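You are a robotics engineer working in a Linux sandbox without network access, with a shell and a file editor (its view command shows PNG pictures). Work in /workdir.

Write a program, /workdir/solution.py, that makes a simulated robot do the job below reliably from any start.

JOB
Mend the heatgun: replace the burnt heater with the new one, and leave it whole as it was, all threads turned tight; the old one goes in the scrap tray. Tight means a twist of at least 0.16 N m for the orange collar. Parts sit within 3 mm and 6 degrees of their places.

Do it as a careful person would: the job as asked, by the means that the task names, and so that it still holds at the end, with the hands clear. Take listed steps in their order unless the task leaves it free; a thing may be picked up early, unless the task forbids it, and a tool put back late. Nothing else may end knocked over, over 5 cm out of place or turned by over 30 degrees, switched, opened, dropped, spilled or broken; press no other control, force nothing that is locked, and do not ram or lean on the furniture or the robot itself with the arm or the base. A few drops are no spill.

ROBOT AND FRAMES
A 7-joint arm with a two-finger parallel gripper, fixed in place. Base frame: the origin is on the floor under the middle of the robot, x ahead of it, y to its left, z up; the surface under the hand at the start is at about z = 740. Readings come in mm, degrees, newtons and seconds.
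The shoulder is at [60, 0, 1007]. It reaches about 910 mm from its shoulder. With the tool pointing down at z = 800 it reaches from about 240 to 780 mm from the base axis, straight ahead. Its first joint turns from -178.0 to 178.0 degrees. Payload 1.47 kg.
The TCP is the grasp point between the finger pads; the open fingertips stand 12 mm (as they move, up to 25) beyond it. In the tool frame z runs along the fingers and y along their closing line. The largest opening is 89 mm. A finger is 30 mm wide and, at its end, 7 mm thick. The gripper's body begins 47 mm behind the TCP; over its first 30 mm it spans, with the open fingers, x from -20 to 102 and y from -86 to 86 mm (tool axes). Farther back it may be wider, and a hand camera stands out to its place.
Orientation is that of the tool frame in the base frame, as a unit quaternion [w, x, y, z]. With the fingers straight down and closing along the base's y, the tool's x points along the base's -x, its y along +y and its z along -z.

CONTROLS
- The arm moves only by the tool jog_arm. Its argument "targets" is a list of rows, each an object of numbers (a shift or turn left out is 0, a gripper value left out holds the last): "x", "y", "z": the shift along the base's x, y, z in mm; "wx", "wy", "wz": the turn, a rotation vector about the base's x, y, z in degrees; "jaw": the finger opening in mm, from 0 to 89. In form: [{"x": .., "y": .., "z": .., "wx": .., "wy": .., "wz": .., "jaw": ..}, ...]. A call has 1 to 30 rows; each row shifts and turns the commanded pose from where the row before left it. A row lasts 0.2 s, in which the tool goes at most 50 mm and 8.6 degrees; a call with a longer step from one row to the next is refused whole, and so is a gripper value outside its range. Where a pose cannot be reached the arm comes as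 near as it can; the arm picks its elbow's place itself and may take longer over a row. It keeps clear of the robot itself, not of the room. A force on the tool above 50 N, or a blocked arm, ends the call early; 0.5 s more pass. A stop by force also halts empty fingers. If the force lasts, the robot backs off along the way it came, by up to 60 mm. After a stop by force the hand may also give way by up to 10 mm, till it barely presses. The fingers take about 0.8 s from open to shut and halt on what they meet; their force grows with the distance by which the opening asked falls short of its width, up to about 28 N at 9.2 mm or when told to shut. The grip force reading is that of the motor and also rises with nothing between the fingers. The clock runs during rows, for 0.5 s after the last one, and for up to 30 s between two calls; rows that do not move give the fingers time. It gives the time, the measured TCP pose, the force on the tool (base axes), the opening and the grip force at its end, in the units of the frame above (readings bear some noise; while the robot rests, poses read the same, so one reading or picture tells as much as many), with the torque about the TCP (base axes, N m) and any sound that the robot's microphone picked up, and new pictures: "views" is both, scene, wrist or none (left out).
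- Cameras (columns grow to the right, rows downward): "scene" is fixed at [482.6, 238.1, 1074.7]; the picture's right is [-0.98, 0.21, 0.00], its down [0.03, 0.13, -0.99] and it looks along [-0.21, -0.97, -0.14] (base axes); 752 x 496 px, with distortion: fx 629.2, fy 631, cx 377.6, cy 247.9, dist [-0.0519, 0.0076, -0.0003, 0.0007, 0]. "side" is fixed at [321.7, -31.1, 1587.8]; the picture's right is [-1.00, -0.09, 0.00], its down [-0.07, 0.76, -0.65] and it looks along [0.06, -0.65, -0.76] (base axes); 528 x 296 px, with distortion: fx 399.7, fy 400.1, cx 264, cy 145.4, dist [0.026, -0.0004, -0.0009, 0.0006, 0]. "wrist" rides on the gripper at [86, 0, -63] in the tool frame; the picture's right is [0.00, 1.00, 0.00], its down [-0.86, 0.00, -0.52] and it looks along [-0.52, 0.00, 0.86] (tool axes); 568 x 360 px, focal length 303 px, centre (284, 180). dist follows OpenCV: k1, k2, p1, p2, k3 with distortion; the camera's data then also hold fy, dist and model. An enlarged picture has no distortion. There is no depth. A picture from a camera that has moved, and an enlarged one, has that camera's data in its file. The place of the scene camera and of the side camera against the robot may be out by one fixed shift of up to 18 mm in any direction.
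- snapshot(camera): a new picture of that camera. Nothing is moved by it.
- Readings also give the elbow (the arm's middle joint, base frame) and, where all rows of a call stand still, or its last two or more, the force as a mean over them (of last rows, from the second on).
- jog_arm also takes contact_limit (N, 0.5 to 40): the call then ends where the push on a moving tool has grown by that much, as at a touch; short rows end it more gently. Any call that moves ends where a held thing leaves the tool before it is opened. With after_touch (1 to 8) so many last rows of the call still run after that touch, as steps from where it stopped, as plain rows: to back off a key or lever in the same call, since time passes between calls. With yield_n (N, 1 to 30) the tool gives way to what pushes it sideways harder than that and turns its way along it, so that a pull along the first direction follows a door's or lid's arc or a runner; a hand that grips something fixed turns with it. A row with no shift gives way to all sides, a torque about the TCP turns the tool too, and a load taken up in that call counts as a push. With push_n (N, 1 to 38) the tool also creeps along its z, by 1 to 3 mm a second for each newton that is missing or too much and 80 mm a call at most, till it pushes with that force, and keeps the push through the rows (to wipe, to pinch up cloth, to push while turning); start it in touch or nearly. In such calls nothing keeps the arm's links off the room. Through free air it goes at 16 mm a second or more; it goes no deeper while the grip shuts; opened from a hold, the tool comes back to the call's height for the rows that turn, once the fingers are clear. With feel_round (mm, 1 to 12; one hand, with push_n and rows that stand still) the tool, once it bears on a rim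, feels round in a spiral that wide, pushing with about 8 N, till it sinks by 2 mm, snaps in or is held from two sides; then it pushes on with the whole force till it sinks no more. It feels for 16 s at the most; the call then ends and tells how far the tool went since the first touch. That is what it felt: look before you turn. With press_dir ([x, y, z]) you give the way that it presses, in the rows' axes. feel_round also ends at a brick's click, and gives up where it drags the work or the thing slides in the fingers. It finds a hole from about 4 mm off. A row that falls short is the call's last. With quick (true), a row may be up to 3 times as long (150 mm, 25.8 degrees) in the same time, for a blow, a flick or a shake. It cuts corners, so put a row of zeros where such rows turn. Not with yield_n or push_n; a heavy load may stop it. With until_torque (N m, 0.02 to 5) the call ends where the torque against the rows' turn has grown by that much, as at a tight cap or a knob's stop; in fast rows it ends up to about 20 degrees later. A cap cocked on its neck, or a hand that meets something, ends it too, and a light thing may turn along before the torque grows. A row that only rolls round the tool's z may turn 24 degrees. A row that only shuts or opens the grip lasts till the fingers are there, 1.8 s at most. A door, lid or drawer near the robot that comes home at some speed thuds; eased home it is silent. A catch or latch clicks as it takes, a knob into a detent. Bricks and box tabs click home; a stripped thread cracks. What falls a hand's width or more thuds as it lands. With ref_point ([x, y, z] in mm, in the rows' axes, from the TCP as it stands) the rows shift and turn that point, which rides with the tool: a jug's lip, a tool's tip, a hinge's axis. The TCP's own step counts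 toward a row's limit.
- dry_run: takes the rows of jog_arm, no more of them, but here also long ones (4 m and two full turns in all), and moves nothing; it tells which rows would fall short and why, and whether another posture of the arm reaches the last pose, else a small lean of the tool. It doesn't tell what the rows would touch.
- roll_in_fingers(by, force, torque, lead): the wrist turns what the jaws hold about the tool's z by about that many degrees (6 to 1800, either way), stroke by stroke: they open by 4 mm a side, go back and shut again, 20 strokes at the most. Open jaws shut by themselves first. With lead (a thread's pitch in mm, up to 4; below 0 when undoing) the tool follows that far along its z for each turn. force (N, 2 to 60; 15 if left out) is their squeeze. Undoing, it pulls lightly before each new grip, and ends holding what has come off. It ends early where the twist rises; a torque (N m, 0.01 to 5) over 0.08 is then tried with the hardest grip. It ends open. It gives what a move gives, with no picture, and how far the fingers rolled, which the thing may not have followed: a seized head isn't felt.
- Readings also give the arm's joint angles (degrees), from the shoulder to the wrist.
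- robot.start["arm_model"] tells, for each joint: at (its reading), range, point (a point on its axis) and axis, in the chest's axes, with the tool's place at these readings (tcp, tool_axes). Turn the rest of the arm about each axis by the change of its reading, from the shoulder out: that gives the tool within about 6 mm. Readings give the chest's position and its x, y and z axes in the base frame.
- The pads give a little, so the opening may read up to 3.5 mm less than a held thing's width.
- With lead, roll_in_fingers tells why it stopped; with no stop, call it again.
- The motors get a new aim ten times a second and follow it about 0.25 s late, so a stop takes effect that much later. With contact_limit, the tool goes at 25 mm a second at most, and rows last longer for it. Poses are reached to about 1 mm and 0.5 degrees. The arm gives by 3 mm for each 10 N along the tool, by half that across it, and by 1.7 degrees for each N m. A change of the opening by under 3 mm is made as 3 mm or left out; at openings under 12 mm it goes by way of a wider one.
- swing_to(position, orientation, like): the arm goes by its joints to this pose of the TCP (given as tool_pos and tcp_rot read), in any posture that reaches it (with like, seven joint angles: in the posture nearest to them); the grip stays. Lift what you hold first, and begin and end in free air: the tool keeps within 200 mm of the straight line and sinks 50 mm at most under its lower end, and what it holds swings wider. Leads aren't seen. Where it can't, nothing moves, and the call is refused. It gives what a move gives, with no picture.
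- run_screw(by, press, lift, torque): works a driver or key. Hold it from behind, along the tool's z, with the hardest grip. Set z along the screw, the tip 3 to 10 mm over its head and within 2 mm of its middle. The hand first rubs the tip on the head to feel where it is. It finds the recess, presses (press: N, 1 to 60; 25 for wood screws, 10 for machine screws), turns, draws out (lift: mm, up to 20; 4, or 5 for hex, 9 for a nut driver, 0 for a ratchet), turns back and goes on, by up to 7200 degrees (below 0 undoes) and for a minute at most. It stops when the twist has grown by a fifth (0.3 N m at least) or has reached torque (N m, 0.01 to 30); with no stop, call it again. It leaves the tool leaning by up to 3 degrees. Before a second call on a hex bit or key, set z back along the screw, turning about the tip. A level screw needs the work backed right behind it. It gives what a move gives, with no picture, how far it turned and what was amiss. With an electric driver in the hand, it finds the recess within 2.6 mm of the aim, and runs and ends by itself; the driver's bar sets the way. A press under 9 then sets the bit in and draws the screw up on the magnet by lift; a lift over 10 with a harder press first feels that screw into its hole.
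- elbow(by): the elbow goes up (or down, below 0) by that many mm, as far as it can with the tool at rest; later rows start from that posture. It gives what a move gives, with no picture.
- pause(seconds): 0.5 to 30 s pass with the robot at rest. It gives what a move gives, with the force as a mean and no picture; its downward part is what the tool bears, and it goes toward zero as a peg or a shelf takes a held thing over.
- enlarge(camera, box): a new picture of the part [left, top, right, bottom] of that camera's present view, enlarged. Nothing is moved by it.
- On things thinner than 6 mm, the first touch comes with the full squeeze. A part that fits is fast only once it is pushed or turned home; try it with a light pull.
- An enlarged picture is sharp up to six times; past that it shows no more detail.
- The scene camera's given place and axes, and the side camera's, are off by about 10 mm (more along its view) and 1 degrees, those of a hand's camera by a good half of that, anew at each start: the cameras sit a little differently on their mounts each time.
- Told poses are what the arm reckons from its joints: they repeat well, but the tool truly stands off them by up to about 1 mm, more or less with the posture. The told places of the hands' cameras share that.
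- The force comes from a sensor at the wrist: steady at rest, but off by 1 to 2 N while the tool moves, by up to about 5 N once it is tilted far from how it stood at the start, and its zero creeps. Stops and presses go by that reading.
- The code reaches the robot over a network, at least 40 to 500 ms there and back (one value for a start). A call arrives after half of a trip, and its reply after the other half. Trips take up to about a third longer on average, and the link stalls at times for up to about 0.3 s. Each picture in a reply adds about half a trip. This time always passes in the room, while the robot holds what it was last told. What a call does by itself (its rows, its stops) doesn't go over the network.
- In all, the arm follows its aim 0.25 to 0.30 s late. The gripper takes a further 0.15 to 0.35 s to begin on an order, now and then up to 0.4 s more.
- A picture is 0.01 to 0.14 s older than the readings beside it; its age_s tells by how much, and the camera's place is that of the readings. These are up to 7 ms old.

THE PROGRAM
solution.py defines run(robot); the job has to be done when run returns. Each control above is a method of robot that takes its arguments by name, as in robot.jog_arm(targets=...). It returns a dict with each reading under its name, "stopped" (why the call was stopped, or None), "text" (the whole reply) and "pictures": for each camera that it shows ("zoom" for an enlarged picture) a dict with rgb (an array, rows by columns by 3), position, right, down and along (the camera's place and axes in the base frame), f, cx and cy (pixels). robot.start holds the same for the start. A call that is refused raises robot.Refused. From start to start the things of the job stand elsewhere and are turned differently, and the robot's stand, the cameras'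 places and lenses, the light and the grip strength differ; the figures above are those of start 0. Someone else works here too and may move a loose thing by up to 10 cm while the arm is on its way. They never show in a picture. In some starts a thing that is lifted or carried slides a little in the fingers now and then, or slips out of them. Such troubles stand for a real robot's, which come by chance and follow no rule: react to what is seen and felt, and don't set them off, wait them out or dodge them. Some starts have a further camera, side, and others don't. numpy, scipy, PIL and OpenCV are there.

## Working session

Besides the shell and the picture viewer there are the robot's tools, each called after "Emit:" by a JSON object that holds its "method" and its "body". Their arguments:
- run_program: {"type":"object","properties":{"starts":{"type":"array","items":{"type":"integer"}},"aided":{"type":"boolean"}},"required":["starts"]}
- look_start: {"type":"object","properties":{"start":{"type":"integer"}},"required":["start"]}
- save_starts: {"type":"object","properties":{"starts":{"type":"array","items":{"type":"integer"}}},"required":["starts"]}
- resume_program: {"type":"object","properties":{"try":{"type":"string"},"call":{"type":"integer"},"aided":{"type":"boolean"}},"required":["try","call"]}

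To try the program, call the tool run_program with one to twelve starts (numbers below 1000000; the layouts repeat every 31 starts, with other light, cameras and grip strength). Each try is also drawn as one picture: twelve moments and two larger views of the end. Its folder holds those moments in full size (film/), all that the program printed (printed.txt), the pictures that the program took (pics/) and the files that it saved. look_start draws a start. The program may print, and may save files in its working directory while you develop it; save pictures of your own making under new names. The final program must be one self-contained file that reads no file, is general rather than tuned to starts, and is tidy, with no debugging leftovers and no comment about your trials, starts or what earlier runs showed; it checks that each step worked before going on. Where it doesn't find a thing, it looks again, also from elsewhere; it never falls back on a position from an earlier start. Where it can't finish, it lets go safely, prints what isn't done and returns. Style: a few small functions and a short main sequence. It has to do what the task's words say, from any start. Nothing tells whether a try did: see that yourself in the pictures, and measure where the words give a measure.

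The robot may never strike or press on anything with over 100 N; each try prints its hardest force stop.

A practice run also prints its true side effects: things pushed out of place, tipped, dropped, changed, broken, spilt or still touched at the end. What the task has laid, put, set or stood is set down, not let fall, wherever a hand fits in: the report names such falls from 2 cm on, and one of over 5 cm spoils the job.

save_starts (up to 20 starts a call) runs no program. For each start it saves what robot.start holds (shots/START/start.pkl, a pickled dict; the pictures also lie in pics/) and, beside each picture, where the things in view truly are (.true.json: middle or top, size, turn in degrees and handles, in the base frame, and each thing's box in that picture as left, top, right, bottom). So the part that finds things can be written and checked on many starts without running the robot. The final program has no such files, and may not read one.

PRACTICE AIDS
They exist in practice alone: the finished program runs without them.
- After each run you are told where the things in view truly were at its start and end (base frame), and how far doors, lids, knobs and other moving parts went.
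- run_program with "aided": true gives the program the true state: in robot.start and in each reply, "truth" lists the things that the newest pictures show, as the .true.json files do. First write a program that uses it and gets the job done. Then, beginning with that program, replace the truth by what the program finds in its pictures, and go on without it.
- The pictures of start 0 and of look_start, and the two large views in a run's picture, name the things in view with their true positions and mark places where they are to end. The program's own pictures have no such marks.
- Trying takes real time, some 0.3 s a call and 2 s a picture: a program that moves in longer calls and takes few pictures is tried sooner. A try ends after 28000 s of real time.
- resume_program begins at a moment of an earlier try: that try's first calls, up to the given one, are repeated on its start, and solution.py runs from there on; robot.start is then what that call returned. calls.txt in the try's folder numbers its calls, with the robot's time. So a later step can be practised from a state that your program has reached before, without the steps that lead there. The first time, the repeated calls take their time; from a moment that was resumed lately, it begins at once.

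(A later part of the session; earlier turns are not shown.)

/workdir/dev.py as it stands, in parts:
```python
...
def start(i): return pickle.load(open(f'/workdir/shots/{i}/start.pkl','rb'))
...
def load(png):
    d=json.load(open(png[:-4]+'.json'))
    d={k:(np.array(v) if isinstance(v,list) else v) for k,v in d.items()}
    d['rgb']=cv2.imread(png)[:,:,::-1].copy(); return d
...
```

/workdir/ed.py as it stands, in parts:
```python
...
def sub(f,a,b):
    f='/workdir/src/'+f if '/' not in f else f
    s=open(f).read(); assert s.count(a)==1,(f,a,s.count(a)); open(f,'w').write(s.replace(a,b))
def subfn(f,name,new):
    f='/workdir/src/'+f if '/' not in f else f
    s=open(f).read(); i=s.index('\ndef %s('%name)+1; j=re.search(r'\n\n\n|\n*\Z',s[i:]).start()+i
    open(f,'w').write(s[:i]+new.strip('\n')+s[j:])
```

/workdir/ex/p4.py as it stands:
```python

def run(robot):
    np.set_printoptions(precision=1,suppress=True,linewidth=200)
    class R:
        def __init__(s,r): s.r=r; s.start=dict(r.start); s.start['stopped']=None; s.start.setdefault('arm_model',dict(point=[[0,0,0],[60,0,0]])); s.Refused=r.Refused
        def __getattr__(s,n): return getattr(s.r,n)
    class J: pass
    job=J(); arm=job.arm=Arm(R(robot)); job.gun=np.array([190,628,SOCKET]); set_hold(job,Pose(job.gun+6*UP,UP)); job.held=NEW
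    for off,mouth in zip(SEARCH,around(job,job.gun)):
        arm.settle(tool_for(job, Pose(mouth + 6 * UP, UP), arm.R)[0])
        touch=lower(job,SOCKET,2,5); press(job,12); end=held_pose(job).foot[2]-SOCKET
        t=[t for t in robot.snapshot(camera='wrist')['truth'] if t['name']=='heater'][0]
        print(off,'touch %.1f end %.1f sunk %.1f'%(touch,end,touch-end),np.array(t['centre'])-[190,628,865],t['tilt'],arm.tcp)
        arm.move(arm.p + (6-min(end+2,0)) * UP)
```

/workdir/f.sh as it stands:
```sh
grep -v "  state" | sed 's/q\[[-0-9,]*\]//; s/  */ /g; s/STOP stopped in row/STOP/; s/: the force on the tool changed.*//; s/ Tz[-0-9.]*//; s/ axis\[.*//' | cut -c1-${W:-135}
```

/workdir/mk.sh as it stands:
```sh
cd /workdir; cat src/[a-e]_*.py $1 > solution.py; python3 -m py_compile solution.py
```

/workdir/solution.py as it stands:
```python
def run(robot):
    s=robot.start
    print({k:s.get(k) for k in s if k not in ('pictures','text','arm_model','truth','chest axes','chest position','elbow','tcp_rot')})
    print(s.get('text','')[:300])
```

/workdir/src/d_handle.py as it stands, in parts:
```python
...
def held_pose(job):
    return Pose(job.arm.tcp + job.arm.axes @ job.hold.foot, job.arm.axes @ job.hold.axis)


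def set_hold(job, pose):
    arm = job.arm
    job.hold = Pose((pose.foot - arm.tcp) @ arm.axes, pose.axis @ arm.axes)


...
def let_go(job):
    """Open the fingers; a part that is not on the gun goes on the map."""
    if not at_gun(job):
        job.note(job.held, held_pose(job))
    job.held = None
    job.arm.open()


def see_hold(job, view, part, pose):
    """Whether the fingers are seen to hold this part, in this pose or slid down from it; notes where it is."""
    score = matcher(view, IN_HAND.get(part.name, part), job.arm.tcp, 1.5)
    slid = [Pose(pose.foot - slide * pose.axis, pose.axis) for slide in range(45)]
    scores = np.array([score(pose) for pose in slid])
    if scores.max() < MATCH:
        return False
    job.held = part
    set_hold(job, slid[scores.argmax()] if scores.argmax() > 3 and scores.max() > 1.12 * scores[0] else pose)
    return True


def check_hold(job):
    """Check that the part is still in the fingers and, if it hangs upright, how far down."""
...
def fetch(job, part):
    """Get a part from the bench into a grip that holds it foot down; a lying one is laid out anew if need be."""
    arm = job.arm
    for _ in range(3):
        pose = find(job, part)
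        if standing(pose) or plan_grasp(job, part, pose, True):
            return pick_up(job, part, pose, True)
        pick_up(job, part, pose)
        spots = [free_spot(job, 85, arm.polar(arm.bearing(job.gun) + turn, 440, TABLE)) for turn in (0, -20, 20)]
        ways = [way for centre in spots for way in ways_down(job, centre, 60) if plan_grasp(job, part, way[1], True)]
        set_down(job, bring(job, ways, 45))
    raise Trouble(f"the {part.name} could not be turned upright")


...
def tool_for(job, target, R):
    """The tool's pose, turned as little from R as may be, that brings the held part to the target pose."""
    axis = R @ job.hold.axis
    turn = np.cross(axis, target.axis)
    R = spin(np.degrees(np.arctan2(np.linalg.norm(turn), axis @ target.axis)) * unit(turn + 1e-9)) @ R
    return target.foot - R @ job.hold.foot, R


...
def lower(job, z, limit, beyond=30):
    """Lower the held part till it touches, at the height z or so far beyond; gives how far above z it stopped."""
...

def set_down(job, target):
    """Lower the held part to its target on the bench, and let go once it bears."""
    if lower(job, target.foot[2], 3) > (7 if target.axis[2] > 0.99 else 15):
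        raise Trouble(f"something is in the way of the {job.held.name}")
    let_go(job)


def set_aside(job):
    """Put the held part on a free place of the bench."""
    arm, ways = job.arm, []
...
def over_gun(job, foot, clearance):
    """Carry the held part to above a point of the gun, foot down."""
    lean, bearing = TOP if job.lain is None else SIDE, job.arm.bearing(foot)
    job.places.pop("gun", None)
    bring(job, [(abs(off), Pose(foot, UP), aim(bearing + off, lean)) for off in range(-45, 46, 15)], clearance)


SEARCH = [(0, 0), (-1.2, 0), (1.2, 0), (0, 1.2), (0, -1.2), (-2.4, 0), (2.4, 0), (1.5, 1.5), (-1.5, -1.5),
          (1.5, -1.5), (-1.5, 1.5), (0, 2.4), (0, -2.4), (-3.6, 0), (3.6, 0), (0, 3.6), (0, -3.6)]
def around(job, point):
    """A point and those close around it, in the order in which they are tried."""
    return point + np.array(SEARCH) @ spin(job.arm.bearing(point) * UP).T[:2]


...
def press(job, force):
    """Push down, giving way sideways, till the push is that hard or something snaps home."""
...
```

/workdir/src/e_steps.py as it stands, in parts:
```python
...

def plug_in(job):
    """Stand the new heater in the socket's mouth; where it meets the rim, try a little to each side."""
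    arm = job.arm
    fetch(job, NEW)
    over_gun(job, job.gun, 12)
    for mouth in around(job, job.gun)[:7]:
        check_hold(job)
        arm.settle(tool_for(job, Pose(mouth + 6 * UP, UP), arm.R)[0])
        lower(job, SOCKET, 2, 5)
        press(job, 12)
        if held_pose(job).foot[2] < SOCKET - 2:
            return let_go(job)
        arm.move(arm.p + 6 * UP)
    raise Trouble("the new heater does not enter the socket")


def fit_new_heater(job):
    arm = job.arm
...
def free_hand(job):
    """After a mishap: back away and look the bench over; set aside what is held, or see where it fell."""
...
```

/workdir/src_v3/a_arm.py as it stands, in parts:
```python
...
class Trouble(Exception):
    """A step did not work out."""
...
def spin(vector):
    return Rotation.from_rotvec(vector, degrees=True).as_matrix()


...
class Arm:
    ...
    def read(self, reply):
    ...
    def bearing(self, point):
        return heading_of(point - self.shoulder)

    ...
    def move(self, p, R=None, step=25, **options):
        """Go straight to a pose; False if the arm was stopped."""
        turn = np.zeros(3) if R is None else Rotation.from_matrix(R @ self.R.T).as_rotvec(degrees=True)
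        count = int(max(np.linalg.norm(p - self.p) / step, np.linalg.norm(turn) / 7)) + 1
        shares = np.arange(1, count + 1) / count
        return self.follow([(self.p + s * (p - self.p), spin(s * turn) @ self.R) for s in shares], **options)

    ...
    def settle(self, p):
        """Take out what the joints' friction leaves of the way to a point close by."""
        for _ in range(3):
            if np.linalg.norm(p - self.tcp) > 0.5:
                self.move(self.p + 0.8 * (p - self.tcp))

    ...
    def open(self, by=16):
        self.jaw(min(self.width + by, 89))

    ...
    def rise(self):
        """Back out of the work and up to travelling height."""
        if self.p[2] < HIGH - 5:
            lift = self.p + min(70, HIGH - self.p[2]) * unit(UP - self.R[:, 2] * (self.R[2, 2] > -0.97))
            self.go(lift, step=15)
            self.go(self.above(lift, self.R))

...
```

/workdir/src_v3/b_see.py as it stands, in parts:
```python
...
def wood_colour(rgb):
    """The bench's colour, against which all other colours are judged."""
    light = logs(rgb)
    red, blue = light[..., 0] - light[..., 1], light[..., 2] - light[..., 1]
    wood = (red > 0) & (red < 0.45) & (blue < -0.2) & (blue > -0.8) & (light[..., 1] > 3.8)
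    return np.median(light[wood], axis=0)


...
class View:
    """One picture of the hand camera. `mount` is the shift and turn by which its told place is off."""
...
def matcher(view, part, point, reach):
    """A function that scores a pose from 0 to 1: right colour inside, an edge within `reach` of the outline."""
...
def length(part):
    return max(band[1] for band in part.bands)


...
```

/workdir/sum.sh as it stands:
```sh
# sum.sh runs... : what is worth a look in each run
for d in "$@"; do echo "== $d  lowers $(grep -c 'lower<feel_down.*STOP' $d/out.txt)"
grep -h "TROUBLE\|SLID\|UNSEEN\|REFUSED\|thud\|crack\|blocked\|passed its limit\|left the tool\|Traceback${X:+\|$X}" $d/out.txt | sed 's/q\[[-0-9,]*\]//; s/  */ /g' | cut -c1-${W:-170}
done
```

Emit:
{"method": "resume_program", "body": {"try": "043_start4034", "call": 437}}

```text
start 4034: the program ran to its end; ended at 691 s after 0 calls; force stops 0; side effects: none; picture: runs/054_start4034/film.png
truly, at the start (base frame, mm): steel barrel middle [678.0, -140.0, 878.0], turned -90.0 degrees; heater middle [769.0, -403.0, 753.0], turned 46.0 degrees; orange collar middle [678.0, -140.0, 829.0], turned -90.0 degrees; gun scrap top [553.0, -368.0, 744.0], turned -104.0 degrees; scrap tray middle [553.0, -368.0, 755.0], turned -104.0 degrees
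truly, at the end (base frame, mm): steel barrel middle [677.0, -141.0, 878.0], turned -91.0 degrees; orange collar middle [678.0, -140.0, 829.0], turned -5.0 degrees; burnt heater middle [547.0, -369.0, 757.0], turned -116.0 degrees; gun scrap top [554.0, -369.0, 744.0], turned -104.0 degrees; scrap tray middle [554.0, -369.0, 755.0], turned -104.0 degrees; leaflet middle [946.0, -42.0, 873.0], turned -107.0 degrees
{'stopped': None, 'time_s': 690.8, 'tool_pos': [670.4, -140.5, 841.8], 'wrist_force': [0.5, -0.5, 1.4], 'ft_torque': [0.02, 0.21, 0.09], 'grip_width': 73.2, 'finger_force': 0.0, 'joint angles': [-37.2, 44.3, 15.7, 126.0, -25.7, -53.2, -5.5], "joints allow a turn about the tool's z of": [310.0, -280.0]}
time_s: 690.8
tool_pos: [670.4, -140.5, 841.8]
tcp_rot: [-0.009, 0.83, 0.012, 0.557]
wrist_force: [0.5, -0.5, 1.4]
ft_torque: [0.02, 0.21, 0.09]
grip_width: 73.2
finger_force: 0.0
joint angles: [-37.2, 44.3, 15.7, 126.0, -25.7, -53.2, -5.5]
elbow: [260.1, -134.1, 1182.0]
joints allow a turn about th
```

```bash
cd /workdir && sed -n '1,3p;405,412p;432,445p' runs/043_start4034/calls.txt | tr '\n' ';'; grep "stroke<twist\|stroke<leave\|leave_collar" runs/044_start4034/out.txt | cut -c1-130
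```

```text
1 0.8 s jog_arm;2 1.9 s jog_arm;3 5.7 s swing_to;405 631.5 s jog_arm;406 634.7 s jog_arm;407 636.8 s jog_arm;408 639.8 s jog_arm;409 641.3 s jog_arm;410 645.0 s jog_arm;411 646.8 s jog_arm;412 649.8 s jog_arm;432 686.1 s jog_arm;433 686.9 s jog_arm;434 687.6 s jog_arm;435 689.2 s jog_arm;436 692.1 s jog_arm;437 692.9 s jog_arm;438 694.9 s jog_arm;439 694.9 s enlarge;440 696.6 s jog_arm;441 697.7 s jog_arm;   #122 210s jaw<leave_collar p[ 673.9 -134.6  841.4] F[ 0.3 -0.6  0. ] Tz0.01 w74.0 q[22,58,-14,89,94,-52,-36]   
   #123 211s stroke<leave_collar p[ 670.4 -138.9  841.4] F[ 0.8 -0.6  0.5] Tz0.06 w74.0 q[2,44,-18,128,-3,-59,13]   
   #124 213s leave_collar<unscrew_collar p[ 592.3 -120.8  894.2] F[ 0.5 -0.5  0.4] Tz0.06 w74.0 q[5,27,-20,148,-3,-62,10]   
   #430 681s stroke<twist p[ 670.5 -141.1  841.5] F[-0.5 -0.7  1.6] Tz0.10 w74.4 q[-25,44,1,124,-29,-57,6]   
   #432 684s stroke<twist p[ 670.1 -140.1  841.7] F[0.9 1.4 1.3] Tz0.22 w57.6 q[-25,44,1,124,-29,-57,6]   
   #433 684s stroke<twist p[ 670.  -140.1  841.7] F[0.4 0.3 1.4] Tz0.96 w57.6 q[-25,44,1,125,-28,-57,5]   
   #434 686s jaw<leave_collar p[ 670.7 -140.8  841.4] F[ 0.3 -0.9  1.4] Tz0.13 w74.0 q[-24,43,1,125,-25,-57,4]   
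   #435 687s stroke<leave_collar p[ 671.  -138.8  841.3] F[-0.3 -1.   1.3] Tz0.13 w74.0 q[-14,42,1,128,0,-59,-1]   
   #436 689s leave_collar<tighten_collar p[ 591.5 -121.6  894.2] F[ 0.  -0.6  1.1] Tz0.09 w74.0 q[-14,26,1,148,0,-62,-1]   
```

```bash
cd /workdir && python3 - <<'EOF'
import sys; sys.path.insert(0,'/workdir')
from ed import *
sub('d_handle.py','''    slid = [Pose(pose.foot - slide * pose.axis, pose.axis) for slide in range(45)]
''','''    most = length(part) + (pose.foot - job.arm.tcp) @ pose.axis + 30   # till its top is at the fingertips
    slid = [Pose(pose.foot - slide * pose.axis, pose.axis) for slide in np.arange(max(most, 1))]
''')
subfn('d_handle.py','set_down','''def set_down(job, target):
    """Lower the held part to its target on the bench, and let go once it bears."""
    early = lower(job, target.foot[2], 3, 50)
    if early > (7 if target.axis[2] > 0.99 else 15):
        foot, axis = held_pose(job)
        set_hold(job, Pose(foot - early * UP, axis))   # it may just as well hang lower than it seemed
        raise Trouble(f"the {job.held.name} touches down too early")
    let_go(job)
''')
subfn('d_handle.py','around','''def around(job, point, spacing=1):
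    """A point and those close around it, in the order in which they are tried."""
    return point + spacing * np.array(SEARCH) @ spin(job.arm.bearing(point) * UP).T[:2]
''')
subfn('e_steps.py','plug_in','''def plug_in(job):
    """Stand the new heater in the socket's mouth. There it sinks under a push; on the rim it does not."""
    arm = job.arm
    fetch(job, NEW)
    over_gun(job, job.gun, 12)
    for mouth in around(job, job.gun, 2)[:11]:
        check_hold(job)
        arm.settle(tool_for(job, Pose(mouth + 6 * UP, UP), arm.R)[0])
        lower(job, SOCKET, 2, 12)
        press(job, 4)
        touch = arm.tcp[2]
        press(job, 13)
        if arm.tcp[2] < touch - 1.6:
            return let_go(job)
        arm.move(arm.p + 8 * UP)
    raise Trouble("the new heater does not enter the socket")
''')
EOF
sh mk.sh; cat > t28.py <<'EOF'
import json,cv2,numpy as np
from solution import *
d='runs/043_start4031/pics/'
wood=wood_colour(cv2.imread(d+'406_wrist.png')[:,:,::-1])
for f in ('412','427','443','474'):
    j=json.load(open(d+f+'_zoom.json')); j['rgb']=cv2.imread(d+f+'_zoom.png')[:,:,::-1].copy()
    v=View(j,wood,np.zeros(6)); R=v.axes@CAMERA_AXES.T; tcp=v.eye-R@CAMERA
    class J:
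        class arm: pass
    J.arm.tcp,J.arm.axes=tcp,R
    pose=Pose(tcp-60*UP,UP); r=see_hold(J,v,BARREL,pose)
    sc=matcher(v,IN_HAND[BARREL.name],tcp,1.5)
    print(f,r,held_pose(J).foot-pose.foot if r else None,' '.join('%.2f'%sc(Pose(pose.foot-s*UP,UP)) for s in range(0,76,4)))
EOF
python3 t28.py
python3 - <<'EOF'
import re
s=open('/workdir/ex/p4.py').read()
s=s.replace("around(job,job.gun))","around(job,job.gun,2)[:9])").replace("touch=lower(job,SOCKET,2,5); press(job,12);","lower(job,SOCKET,2,12); press(job,4); touch=held_pose(job).foot[2]-SOCKET; press(job,13);").replace("(6-min(end+2,0))","8")
open('/workdir/ex/p4.py','w').write(s)
EOF
sh mk.sh ex/p4.py
```

```text
412 True [ 4.93366274e-03 -5.58431511e-03 -6.39968378e+01] 0.10 0.13 0.17 0.20 0.22 0.23 0.23 0.24 0.27 0.31 0.35 0.39 0.41 0.42 0.44 0.45 0.45 0.45 0.44
427 True [ 8.98573304e-03 -1.19585163e-02 -6.19980162e+01] 0.10 0.12 0.15 0.19 0.21 0.22 0.23 0.25 0.28 0.32 0.36 0.39 0.41 0.43 0.45 0.45 0.45 0.45 0.44
443 True [ 7.63709329e-03 -4.67864178e-03 -6.10209685e+01] 0.10 0.13 0.17 0.20 0.22 0.22 0.23 0.25 0.29 0.32 0.35 0.38 0.41 0.43 0.45 0.45 0.45 0.45 0.44
474 True [-1.79202809e-03 -3.26212300e-03 -6.09984281e+01] 0.10 0.13 0.17 0.20 0.22 0.22 0.23 0.25 0.28 0.32 0.35 0.38 0.41 0.43 0.45 0.45 0.45 0.45 0.44
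```

Emit:
{"method": "resume_program", "body": {"try": "043_start4039", "call": 259, "aided": true}}

```text
start 4039: the program ran to its end; ended at 609 s after 141 calls; force stops 0; side effects: gun heater is still touched; picture: runs/055_start4039/film.png
truly, at the start (base frame, mm): steel barrel middle [190.0, 628.0, 878.0], turned 0.0 degrees; heater middle [308.0, 711.0, 753.0], turned -6.0 degrees; orange collar middle [190.0, 628.0, 829.0], turned 0.0 degrees; gun scrap top [423.0, 551.0, 744.0], turned 29.0 degrees
truly, at the end (base frame, mm): brown sleeve middle [-48.0, 652.0, 765.0], turned 21.0 degrees; blue spacer middle [-48.0, 652.0, 795.0], turned 21.0 degrees; steel barrel middle [-1.0, 556.0, 790.0], turned 18.0 degrees; heater middle [191.0, 619.0, 873.0], turned -102.0 degrees; orange collar middle [-1.0, 556.0, 749.0], turned 18.0 degrees; burnt heater middle [425.0, 546.0, 757.0], turned -3.0 degrees; gun scrap top [423.0, 551.0, 744.0], turned 29.0 degrees; scrap tray middle [423.0, 551.0, 755.0], turned 29.0 degrees; leaflet middle [306.0, 925.0, 873.0], turned -15.0 degrees
(0, 0) touch -5.5 end -5.6 sunk 0.1 [-1. -4.  0.] 3 [185.8 607.6 870.6]
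(-1.2, 0) touch -5.5 end -5.6 sunk 0.1 [-1. -6.  0.] 3 [185.6 606.2 870.6]
(1.2, 0) touch -7.7 end -10.5 sunk 2.8 [ 0.  1. -5.] 1 [187.  612.7 865.6]
(0, 1.2) touch -5.3 end -5.6 sunk 0.3 [-4. -4.  1.] 2 [182.7 608.5 870.6]
(0, -1.2) touch -5.6 end -5.8 sunk 0.2 [ 0. -4.  0.] 2 [187.3 608.3 870.5]
(-2.4, 0) touch -5.5 end -5.5 sunk 0.0 [-2. -9.  1.] 2 [185.2 603.4 870.7]
(2.4, 0) touch -8.2 end -11.3 sunk 3.1 [ 0.  1. -5.] 2 [187.  612.9 864.9]
(1.5, 1.5) touch -5.4 end -5.4 sunk -0.0 [-4.  0.  1.] 2 [183.2 611.5 870.9]
(-1.5, -1.5) touch -5.5 end -5.3 sunk -0.2 [ 1. -8.  1.] 2 [187.7 604.1 870.9]
```

```bash
cd /workdir && diff -r src_v3 src | grep -c '^[<>]'; cat > ex/p5.py <<'EOF'

def run(robot):
    np.set_printoptions(precision=1,suppress=True,linewidth=200)
    class R:
        def __init__(s,r):
            s.r=r; s.start=dict(r.start); s.start['stopped']=None; s.start.setdefault('arm_model',dict(point=[[0,0,0],[60,0,0]])); s.Refused=r.Refused
            s.start['pictures']=r.snapshot(camera='wrist')['pictures']
        def __getattr__(s,n): return getattr(s.r,n)
    print({k:robot.start.get(k) for k in ('tool_pos','grip_width','stopped')})
    job=Job(R(robot)); arm=job.arm; job.gun=np.array([380,-578,SOCKET]); job.held=BARREL
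    job.wood=wood_colour(job.robot.start['pictures']['wrist']['rgb'])
    set_hold(job,Pose(arm.tcp-60*UP,UP))
    for k in range(3):
        try:
            free_hand(job); break
        except Trouble as t: print('Trouble',t)
    print('held',job.held,'hold',job.hold.foot,job.places.keys(),arm.width)
    arm.rise()
EOF
sh mk.sh ex/p5.py
```

```text
41
```

Emit:
{"method": "resume_program", "body": {"try": "043_start4031", "call": 353}}

```text
start 4031: the program ran to its end; ended at 653 s after 19 calls; force stops 0; side effects: none; picture: runs/056_start4031/film.png
truly, at the start (base frame, mm): steel barrel middle [380.0, -578.0, 878.0], turned -135.0 degrees; heater middle [260.0, -794.0, 753.0], turned 26.0 degrees; orange collar middle [380.0, -578.0, 829.0], turned -135.0 degrees; gun scrap top [168.0, -625.0, 744.0], turned -144.0 degrees
truly, at the end (base frame, mm): brown sleeve middle [381.0, -579.0, 859.0], turned -136.0 degrees; blue spacer middle [381.0, -579.0, 890.0], turned -136.0 degrees; steel barrel middle [470.0, -384.0, 790.0], turned -122.0 degrees; heater middle [380.0, -578.0, 856.0], turned 97.0 degrees; orange collar middle [470.0, -384.0, 749.0], turned -34.0 degrees; burnt heater middle [171.0, -621.0, 757.0], turned -174.0 degrees; gun scrap top [168.0, -625.0, 744.0], turned -144.0 degrees; leaflet middle [601.0, -681.0, 873.0], turned -152.0 degrees
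{'tool_pos': [471.7, -382.4, 867.6], 'grip_width': 22.8, 'stopped': None}
held None hold [-22.1  -0.3 125.1] dict_keys(['barrel with the collar']) 38.8
```

```bash
cd /workdir && sh mk.sh ex/h.py && rm -rf src_v4 && cp -r src src_v4 && echo ok
```

```text
ok
```

Emit:
{"method": "run_program", "body": {"starts": [4042,4043,4044,4045,4046,4047,4048,4049,4050,4051,4052,4053]}}

```text
start 4042: the program ran to its end; ended at 727 s after 437 calls; force stops 0; side effects: none; picture: runs/057_start4042/film.png
truly, at the start (base frame, mm): steel barrel middle [90.0, 628.0, 878.0], turned 0.0 degrees; heater middle [382.0, 739.0, 753.0], turned 158.0 degrees; orange collar middle [90.0, 628.0, 829.0], turned 0.0 degrees; gun scrap top [337.0, 556.0, 744.0], turned -19.0 degrees; scrap tray middle [337.0, 556.0, 755.0], turned -19.0 degrees
truly, at the end (base frame, mm): steel barrel middle [90.0, 629.0, 878.0], turned 2.0 degrees; heater middle [90.0, 628.0, 856.0], turned -117.0 degrees; orange collar middle [90.0, 628.0, 829.0], turned 84.0 degrees; burnt heater middle [339.0, 560.0, 757.0], turned -29.0 degrees; gun scrap top [338.0, 556.0, 744.0], turned -19.0 degrees; scrap tray middle [338.0, 556.0, 755.0], turned -19.0 degrees; leaflet middle [79.0, 838.0, 873.0], turned -4.0 degrees
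The collar is tight: 0.78 N m.
The heatgun is mended.

start 4043: the program ran to its end; ended at 827 s after 461 calls; force stops 0; side effects: none; picture: runs/057_start4043/film.png
truly, at the start (base frame, mm): steel barrel middle [140.0, 628.0, 878.0], turned 0.0 degrees; heater middle [255.0, 559.0, 753.0], turned -175.0 degrees; orange collar middle [140.0, 628.0, 829.0], turned 0.0 degrees; gun scrap top [450.0, 597.0, 744.0], turned -36.0 degrees
truly, at the end (base frame, mm): steel barrel middle [140.0, 627.0, 878.0], turned 10.0 degrees; heater middle [140.0, 628.0, 856.0], turned -71.0 degrees; orange collar middle [140.0, 628.0, 829.0], turned 82.0 degrees; burnt heater middle [444.0, 597.0, 757.0], turned -34.0 degrees; gun scrap top [451.0, 597.0, 744.0], turned -36.0 degrees; scrap tray middle [451.0, 597.0, 755.0], turned -36.0 degrees
The collar is tight: 0.72 N m.
The heatgun is mended.

start 4044: the program ran to its end; ended at 873 s after 504 calls; force stops 0; side effects: none; picture: runs/057_start4044/film.png
truly, at the start (base frame, mm): steel barrel middle [40.0, 678.0, 878.0], turned 0.0 degrees; heater middle [137.0, 817.0, 753.0], turned 43.0 degrees; orange collar middle [40.0, 678.0, 829.0], turned 0.0 degrees; gun scrap top [362.0, 619.0, 744.0], turned -29.0 degrees
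truly, at the end (base frame, mm): steel barrel middle [40.0, 678.0, 878.0], turned 7.0 degrees; heater middle [40.0, 678.0, 856.0], turned -80.0 degrees; orange collar middle [40.0, 678.0, 829.0], turned 85.0 degrees; burnt heater middle [361.0, 613.0, 757.0], turned -19.0 degrees; gun scrap top [362.0, 619.0, 744.0], turned -29.0 degrees; scrap tray middle [362.0, 619.0, 755.0], turned -29.0 degrees
Trouble: the part slipped out of the fingers.
The collar is tight: 0.59 N m.
The heatgun is mended.

start 4045: the program ran to its end; ended at 734 s after 437 calls; force stops 0; side effects: none; picture: runs/057_start4045/film.png
truly, at the start (base frame, mm): steel barrel middle [508.0, 451.0, 878.0], turned -45.0 degrees; heater middle [642.0, 439.0, 753.0], turned 80.0 degrees; orange collar middle [508.0, 451.0, 829.0], turned -45.0 degrees; gun scrap top [778.0, 368.0, 744.0], turned -45.0 degrees
truly, at the end (base frame, mm): steel barrel middle [508.0, 451.0, 878.0], turned -47.0 degrees; heater middle [508.0, 451.0, 856.0], turned -158.0 degrees; orange collar middle [508.0, 451.0, 829.0], turned 15.0 degrees; burnt heater middle [777.0, 370.0, 757.0], turned -66.0 degrees; gun scrap top [779.0, 368.0, 744.0], turned -45.0 degrees
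The collar is tight: 0.41 N m.
The heatgun is mended.

start 4046: the program ran to its end; ended at 733 s after 438 calls; force stops 0; side effects: none; picture: runs/057_start4046/film.png
truly, at the start (base frame, mm): steel barrel middle [140.0, 628.0, 878.0], turned 0.0 degrees; heater middle [376.0, 702.0, 753.0], turned 10.0 degrees; orange collar middle [140.0, 628.0, 829.0], turned 0.0 degrees; gun scrap top [340.0, 509.0, 744.0], turned 7.0 degrees; scrap tray middle [340.0, 509.0, 755.0], turned 7.0 degrees
truly, at the end (base frame, mm): steel barrel middle [140.0, 629.0, 878.0], turned 1.0 degrees; heater middle [140.0, 628.0, 856.0], turned -119.0 degrees; orange collar middle [140.0, 628.0, 829.0], turned 0.0 degrees; burnt heater middle [340.0, 504.0, 757.0], turned -27.0 degrees; gun scrap top [341.0, 510.0, 744.0], turned 7.0 degrees; scrap tray middle [341.0, 510.0, 755.0], turned 7.0 degrees; leaflet middle [86.0, 904.0, 873.0], turned -2.0 degrees
The collar is tight: 0.98 N m.
The heatgun is mended.

start 4047: the program ran to its end; ended at 820 s after 452 calls; force stops 0; side effects: none; picture: runs/057_start4047/film.png
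truly, at the start (base frame, mm): steel barrel middle [380.0, -508.0, 878.0], turned -135.0 degrees; heater middle [326.0, -745.0, 753.0], turned 95.0 degrees; orange collar middle [380.0, -508.0, 829.0], turned -135.0 degrees; gun scrap top [134.0, -638.0, 744.0], turned -160.0 degrees
truly, at the end (base frame, mm): steel barrel middle [381.0, -507.0, 878.0], turned -130.0 degrees; heater middle [380.0, -508.0, 856.0], turned 115.0 degrees; orange collar middle [380.0, -508.0, 829.0], turned -50.0 degrees; burnt heater middle [138.0, -633.0, 757.0], turned -173.0 degrees; gun scrap top [134.0, -638.0, 744.0], turned -160.0 degrees; scrap tray middle [134.0, -638.0, 755.0], turned -160.0 degrees; leaflet middle [626.0, -662.0, 873.0], turned -135.0 degrees
The collar is tight: 0.45 N m.
The heatgun is mended.

start 4048: the program ran to its end; ended at 903 s after 443 calls; force stops 0; side effects: none; picture: runs/057_start4048/film.png
truly, at the start (base frame, mm): steel barrel middle [628.0, -190.0, 878.0], turned -90.0 degrees; heater middle [522.0, -238.0, 753.0], turned -25.0 degrees; orange collar middle [628.0, -190.0, 829.0], turned -90.0 degrees; gun scrap top [500.0, -465.0, 744.0], turned -75.0 degrees
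truly, at the end (base frame, mm): steel barrel middle [628.0, -190.0, 878.0], turned -89.0 degrees; heater middle [628.0, -190.0, 856.0], turned 171.0 degrees; orange collar middle [628.0, -190.0, 829.0], turned 0.0 degrees; burnt heater middle [500.0, -471.0, 757.0], turned -139.0 degrees; gun scrap top [500.0, -465.0, 744.0], turned -75.0 degrees; leaflet middle [881.0, -136.0, 873.0], turned -99.0 degrees; scrap tray middle [500.0, -465.0, 755.0], turned -75.0 degrees
The collar is tight: 0.66 N m.
The heatgun is mended.

start 4049: the program ran to its end; ended at 663 s after 412 calls; force stops 0; side effects: none; picture: runs/057_start4049/film.png
truly, at the start (base frame, mm): steel barrel middle [90.0, 628.0, 878.0], turned 0.0 degrees; heater middle [363.0, 596.0, 753.0], turned -36.0 degrees; orange collar middle [90.0, 628.0, 829.0], turned 0.0 degrees; gun scrap top [181.0, 756.0, 744.0], turned -25.0 degrees
truly, at the end (base frame, mm): steel barrel middle [90.0, 629.0, 878.0], turned 3.0 degrees; heater middle [90.0, 628.0, 856.0], turned -88.0 degrees; orange collar middle [90.0, 628.0, 829.0], turned 10.0 degrees; burnt heater middle [179.0, 752.0, 757.0], turned -11.0 degrees; gun scrap top [181.0, 757.0, 744.0], turned -25.0 degrees; scrap tray middle [181.0, 757.0, 755.0], turned -25.0 degrees
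The collar is tight: 0.91 N m.
The heatgun is mended.

start 4050: the program ran to its end; ended at 794 s after 452 calls; force stops 0; side effects: none; picture: runs/057_start4050/film.png
truly, at the start (base frame, mm): steel barrel middle [628.0, -190.0, 878.0], turned -90.0 degrees; heater middle [689.0, -343.0, 753.0], turned 58.0 degrees; orange collar middle [628.0, -190.0, 829.0], turned -90.0 degrees; gun scrap top [517.0, -454.0, 744.0], turned -60.0 degrees
truly, at the end (base frame, mm): steel barrel middle [628.0, -190.0, 878.0], turned -90.0 degrees; heater middle [628.0, -190.0, 856.0], turned -177.0 degrees; orange collar middle [628.0, -190.0, 829.0], turned -3.0 degrees; burnt heater middle [508.0, -455.0, 757.0], turned -92.0 degrees; gun scrap top [517.0, -455.0, 744.0], turned -60.0 degrees; scrap tray middle [517.0, -455.0, 755.0], turned -60.0 degrees; leaflet middle [914.0, -117.0, 873.0], turned -95.0 degrees
The collar is tight: 0.50 N m.
The heatgun is mended.

start 4051: the program ran to its end; ended at 732 s after 429 calls; force stops 0; side effects: none; picture: runs/057_start4051/film.png
truly, at the start (base frame, mm): steel barrel middle [508.0, 451.0, 878.0], turned -45.0 degrees; heater middle [789.0, 201.0, 753.0], turned 84.0 degrees; orange collar middle [508.0, 451.0, 829.0], turned -45.0 degrees; gun scrap top [615.0, 180.0, 744.0], turned -33.0 degrees; scrap tray middle [615.0, 180.0, 755.0], turned -33.0 degrees
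truly, at the end (base frame, mm): steel barrel middle [508.0, 451.0, 878.0], turned -45.0 degrees; heater middle [508.0, 451.0, 856.0], turned -113.0 degrees; orange collar middle [508.0, 451.0, 829.0], turned 34.0 degrees; burnt heater middle [613.0, 180.0, 757.0], turned -68.0 degrees; gun scrap top [616.0, 180.0, 744.0], turned -33.0 degrees; scrap tray middle [616.0, 180.0, 755.0], turned -33.0 degrees
The collar is tight: 0.89 N m.
The heatgun is mended.

start 4052: the program ran to its end; ended at 794 s after 460 calls; force stops 0; side effects: none; picture: runs/057_start4052/film.png
truly, at the start (base frame, mm): steel barrel middle [140.0, 628.0, 878.0], turned 0.0 degrees; heater middle [43.0, 537.0, 753.0], turned -86.0 degrees; orange collar middle [140.0, 628.0, 829.0], turned 0.0 degrees; gun scrap top [476.0, 601.0, 744.0], turned 93.0 degrees
truly, at the end (base frame, mm): steel barrel middle [140.0, 627.0, 878.0], turned 3.0 degrees; heater middle [140.0, 627.0, 856.0], turned -73.0 degrees; orange collar middle [140.0, 628.0, 829.0], turned -22.0 degrees; burnt heater middle [473.0, 602.0, 757.0], turned -51.0 degrees; gun scrap top [477.0, 602.0, 744.0], turned 93.0 degrees; leaflet middle [30.0, 880.0, 873.0], turned 20.0 degrees
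The collar is tight: 1.04 N m.
The heatgun is mended.

start 4053: the program ran to its end; ended at 758 s after 454 calls; force stops 0; side effects: none; picture: runs/057_start4053/film.png
truly, at the start (base frame, mm): steel barrel middle [40.0, 628.0, 878.0], turned 0.0 degrees; heater middle [48.0, 739.0, 753.0], turned 107.0 degrees; orange collar middle [40.0, 628.0, 829.0], turned 0.0 degrees; gun scrap top [214.0, 484.0, 744.0], turned 37.0 degrees; scrap tray middle [214.0, 484.0, 755.0], turned 37.0 degrees
truly, at the end (base frame, mm): steel barrel middle [41.0, 628.0, 878.0], turned 1.0 degrees; heater middle [40.0, 628.0, 856.0], turned -153.0 degrees; orange collar middle [40.0, 628.0, 829.0], turned 87.0 degrees; burnt heater middle [221.0, 481.0, 757.0], turned 19.0 degrees; gun scrap top [214.0, 485.0, 744.0], turned 37.0 degrees; scrap tray middle [214.0, 485.0, 755.0], turned 37.0 degrees
Trouble: the part slipped out of the fingers.
The collar is tight: 0.63 N m.
The heatgun is mended.
```

```bash
cd /workdir && sh sum.sh runs/057*; for d in runs/057*; do echo $d plug lowers $(grep -c 'lower<plug_in' $d/out.txt); done | tr '\n' ';'; echo; for s in 4044 4053; do grep -B4 -A22 "TROUBLE" runs/057_start$s/out.txt | sh f.sh | cut -c1-130; done
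```

```text
== runs/057_start4042  lowers 2
 #263 swing_to REFUSED it found no way there; nothing moved
== runs/057_start4043  lowers 4
== runs/057_start4044  lowers 2
 #392 637s rise<travel p[-102.7 534.2 869.9] F[-0.2 -0.4 -1.2] Tz-0.02 w23.2 STOP stopped in row 5: the held thing left the tool; the commanded pose is now the measured o
TROUBLE Trouble the part slipped out of the fingers
 check_hold SLID 52 barrel with the collar 
== runs/057_start4045  lowers 2
 #266 swing_to REFUSED it found no way there; nothing moved
== runs/057_start4046  lowers 2
 #261 swing_to REFUSED it found no way there; nothing moved
== runs/057_start4047  lowers 2
 #273 swing_to REFUSED it found no way there; nothing moved
== runs/057_start4048  lowers 2
 #271 swing_to REFUSED it found no way there; nothing moved
== runs/057_start4049  lowers 2
 #240 swing_to REFUSED it found no way there; nothing moved
== runs/057_start4050  lowers 6
 #268 swing_to REFUSED it found no way there; nothing moved
== runs/057_start4051  lowers 2
== runs/057_start4052  lowers 7
 #262 swing_to REFUSED it found no way there; nothing moved
== runs/057_start4053  lowers 2
 #242 401s rise<travel p[ 50.2 731.8 833.4] F[0.3 0.5 0.3] Tz0.01 w0.0 STOP stopped in row 5: the held thing left the tool; the commanded pose is now the measured one 
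TROUBLE Trouble the part slipped out of the fingers
runs/057_start4042 plug lowers 1;runs/057_start4043 plug lowers 2;runs/057_start4044 plug lowers 2;runs/057_start4045 plug lowers 1;runs/057_start4046 plug lowers 1;runs/057_start4047 plug lowers 1;runs/057_start4048 plug lowers 1;runs/057_start4049 plug lowers 1;runs/057_start4050 plug lowers 1;runs/057_start4051 plug lowers 1;runs/057_start4052 plug lowers 1;runs/057_start4053 plug lowers 1;
 #390 634s take_upright<pick_up_standing p[-102.5 534.6 799.7] F[-0.3 0. -0.7] w55.9 
 #391 636s jaw<close_on p[-102.7 534.6 799.8] F[-0.1 -0.2 -0.7] w37.5 
 choose 7 ('0.0', array([ 40.6, 679.6, 925.8]), 'head -0 lean 10', (53.5, Pose(foot=array([ 40.6, 679.4, 866. ]), axis=array([0., 
 #392 637s rise<travel p[-102.7 534.2 869.9] F[-0.2 -0.4 -1.2] w23.2 STOP 5: the held thing left the tool; the commanded pose is n
TROUBLE Trouble the part slipped out of the fingers
 #393 639s jaw<free_hand p[-102.8 534.4 870. ] F[ 0.1 -0.2 -1.4] w23.2 
 #394 641s rise<free_hand p[-102.4 534. 940.3] F[-0.3 -0.2 -1.4] w23.2 
 #395 642s rise<free_hand p[-102.4 533.8 1014.5] F[ 0. 0.1 -1.6] w23.2 
 #396 644s swing<cross p[ 41. 651.7 1147.7] F[ 0.1 -0.2 -1.8] w23.2 
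 #397 644s travel<overlook p[ 41.3 651.2 1148.2] F[ 0. -0.4 -1.5] w23.2 
 #399 646s swing<cross p[ 46.4 485.9 1170.2] F[-0.1 -0.2 -1.2] w23.2 
 #400 647s travel<overlook p[ 45.5 485.9 1169.9] F[ 0. -0.4 -1.3] w23.2 
 choose 100 ('0.0', array([-102.8, 533.9, 799.8]), 'head -0 lean 10', (39.2, Pose(foot=array([-102.8, 533.7, 740. ]), axis=array([
 #402 650s swing<cross p[ -99.8 528.2 1016.1] F[-0.6 -0.3 -1.1] w23.2 
 #403 652s travel<bring p[-100.9 528.5 914.9] F[-0.2 -0.1 -1.3] w23.2 
 see_hold barrel with the collar True 0.39 [ 0.1 -0.2 -52. ]
 check_hold SLID 52 barrel with the collar 
 #405 654s bring<set_aside p[-102.7 534. 897.2] F[-0.1 -0.4 -1.1] w23.2 
 #406 656s lower<set_down p[-102.8 533.9 861.8] F[-0.1 0. -1.4] w23.2 
 #407 658s lower<set_down p[-103.4 534.4 856. ] F[-0.5 -0.2 -0.2] w23.2 STOP 6
 #408 660s jaw<open p[-103.4 534.4 856. ] F[-0.3 -0.5 -0.6] w38.9 
STEP put the sleeve, the spacer and the barrel back call 408 t 660.1
 #409 663s rise<travel p[-102.4 533.5 925.2] F[-0.1 -0.4 -0.7] w38.9 
 #410 664s rise<travel p[-103. 533.5 1014. ] F[ 0.2 -0.2 -0.6] w38.9 
 #411 667s travel<outermost p[ 42.3 677.6 1014.7] F[-0.1 0.1 -0.3] w38.9 
 #412 668s travel<outermost p[ 40.9 677.9 962.6] F[-0.1 -0.3 -0.8] w69.9 
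 fit061 #413 <genexpr> collar s0.00 foot[ 40.5 678.4 819. ] moved[0. 0. 0.] turn0.0
 #240 397s pick_up<fetch p[ 47.5 740.7 771.1] F[0.3 0.5 0.5] w40.0 
 #241 399s jaw<close_on p[ 47.6 740.7 770.9] F[0.2 0.4 0.4] w22.1 
 choose 22 ('0.0', array([ 47. , 441.6, 770.9]), 'head 0 lean 15', (38.1, Pose(foot=array([ 48.2, 401.7, 757. ]), axis=array([-0. 
 #242 401s rise<travel p[ 50.2 731.8 833.4] F[0.3 0.5 0.3] w0.0 STOP 5: the held thing left the tool; the commanded pose is now th
TROUBLE Trouble the part slipped out of the fingers
 #243 402s jaw<free_hand p[ 50.2 732.1 833.3] F[0.4 0.4 0.4] w0.0 
 #244 404s jaw<open p[ 50.2 732.1 833.3] F[0.2 0.4 0.4] w16.1 
 #245 406s rise<free_hand p[ 52.8 723.4 902.5] F[0.1 0.4 0.3] w16.1 
 #246 407s rise<free_hand p[ 52.5 723. 1014.6] F[ 0.3 0.4 -0.1] w16.1 
 #247 409s swing<cross p[ 63.6 593.2 1119.8] F[0.7 1. 0.3] w16.1 
 #248 410s travel<overlook p[ 63.4 593.6 1119.8] F[0.5 0.8 0.4] w16.1 
 fit039 #250 resting_pose new heater s0.48 foot[ 41.2 708.7 757. ] moved[0.6 0. 0. ] turn3.7
 fit040 #250 resting_pose burnt heater s0.00 foot[ 40.1 717.8 757. ] moved[ 0.3 -0.7 0. ] turn0.0
STEP fit the new heater call 250 t 410.2
 #251 412s swing<cross p[ 39.3 628.1 1015.3] F[0.1 0.6 0.7] w16.1 
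 #252 414s travel<outermost p[ 39.9 627.6 963.1] F[0.2 0.3 0.7] w69.6 
 fit041 #253 <genexpr> collar s0.00 foot[ 40. 627.6 819. ] moved[0. 0. 0.] turn0.0
 fit042 #253 <genexpr> sleeve with the spacer s0.00 foot[ 40. 627.6 834. ] moved[0. 0. 0.] turn0.0
 fit043 #253 <genexpr> spacer s0.00 foot[ 40. 627.6 884. ] moved[0. 0. 0.] turn0.0
 fit044 #253 <genexpr> sleeve s0.00 foot[ 40. 627.6 834. ] moved[0. 0. 0.] turn0.0
 fit045 #253 <genexpr> burnt heater s0.09 foot[ 45.1 621.9 818. ] moved[ 5.1 -5.7 0. ] turn0.0
 fit046 #253 <genexpr> new heater s0.00 foot[ 40. 627.6 818. ] moved[0. 0. 0.] turn0.0
 outermost None
 #254 416s rise<travel p[ 39.9 627.1 1014.7] F[0.2 0.3 0.1] w69.6 
 #255 417s rise<travel p[ 40. 627.3 1015. ] F[0.2 0.2 0.2] w69.6 
 #256 418s swing<cross p[ 35.7 644. 1035.3] F[0.5 1. 0.2] w69.6 
 #257 419s travel<overlook p[ 35.8 644.1 1035.2] F[0.6 1. 0.2] w69.6 
```

```bash
cd /workdir && grep -l "left the tool\|SLID\|slipped out" runs/*/out.txt | while read f; do case $f in runs/035*) continue;; esac; echo "== $f"; grep -B3 "left the tool" $f | grep '#' | sh f.sh | cut -c1-110 | tail -2; grep -h "SLID" $f | cut -c1-70; done; grep -l "slipped" runs/*/printed.txt | tr '\n' ' '
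```

```text
== runs/028_start13/out.txt
  check_hold SLID 20 sleeve with the spacer ERR [ 0.4  0.7 -0.1] tilt 
  check_hold SLID 4 sleeve with the spacer ERR [ 0.3  1.2 -0.1] tilt 0
== runs/028_start19/out.txt
  check_hold SLID 11 sleeve with the spacer ERR [ 0.7  0.5 -0.7] tilt 
== runs/029_start25/out.txt
== runs/029_start26/out.txt
== runs/029_start27/out.txt
== runs/029_start28/out.txt
== runs/029_start29/out.txt
== runs/029_start3/out.txt
== runs/029_start30/out.txt
== runs/030_start1017/out.txt
  check_hold SLID 35 new heater 
  check_hold SLID 35 new heater 
  check_hold SLID 35 new heater 
  check_hold SLID 35 new heater 
  check_hold SLID 34 new heater 
  check_hold SLID 35 new heater 
  check_hold SLID 34 new heater 
  check_hold SLID 30 new heater 
  check_hold SLID 27 new heater 
== runs/030_start1024/out.txt
  check_hold SLID 6 new heater 
== runs/037_start3107/out.txt
 #254 440s jaw<close_on p[379.1 310.5 771.4] F[ 0.2 0.5 -0.3] w21.9 
 #255 441s rise<travel p[394.3 316. 835.7] F[ 0.1 0.4 -0.8] w0.0 STOP 5: the held thing left the tool; the com
== runs/037_start3187/out.txt
  check_hold SLID 9 barrel with the collar 
== runs/057_start4044/out.txt
 #391 636s jaw<close_on p[-102.7 534.6 799.8] F[-0.1 -0.2 -0.7] w37.5 
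 #392 637s rise<travel p[-102.7 534.2 869.9] F[-0.2 -0.4 -1.2] w23.2 STOP 5: the held thing left the tool; the
  check_hold SLID 52 barrel with the collar 
== runs/057_start4053/out.txt
 #241 399s jaw<close_on p[ 47.6 740.7 770.9] F[0.2 0.4 0.4] w22.1 
 #242 401s rise<travel p[ 50.2 731.8 833.4] F[0.3 0.5 0.3] w0.0 STOP 5: the held thing left the tool; the comm
runs/029_start25/printed.txt runs/029_start26/printed.txt runs/029_start27/printed.txt runs/029_start28/printed.txt runs/029_start29/printed.txt runs/029_start3/printed.txt runs/029_start30/printed.txt runs/035_start25/printed.txt runs/035_start26/printed.txt runs/035_start3/printed.txt runs/035_start4/printed.txt runs/035_start5/printed.txt runs/035_start6/printed.txt runs/037_start3107/printed.txt runs/043_start4031/printed.txt runs/057_start4044/printed.txt runs/057_start4053/printed.txt 
```

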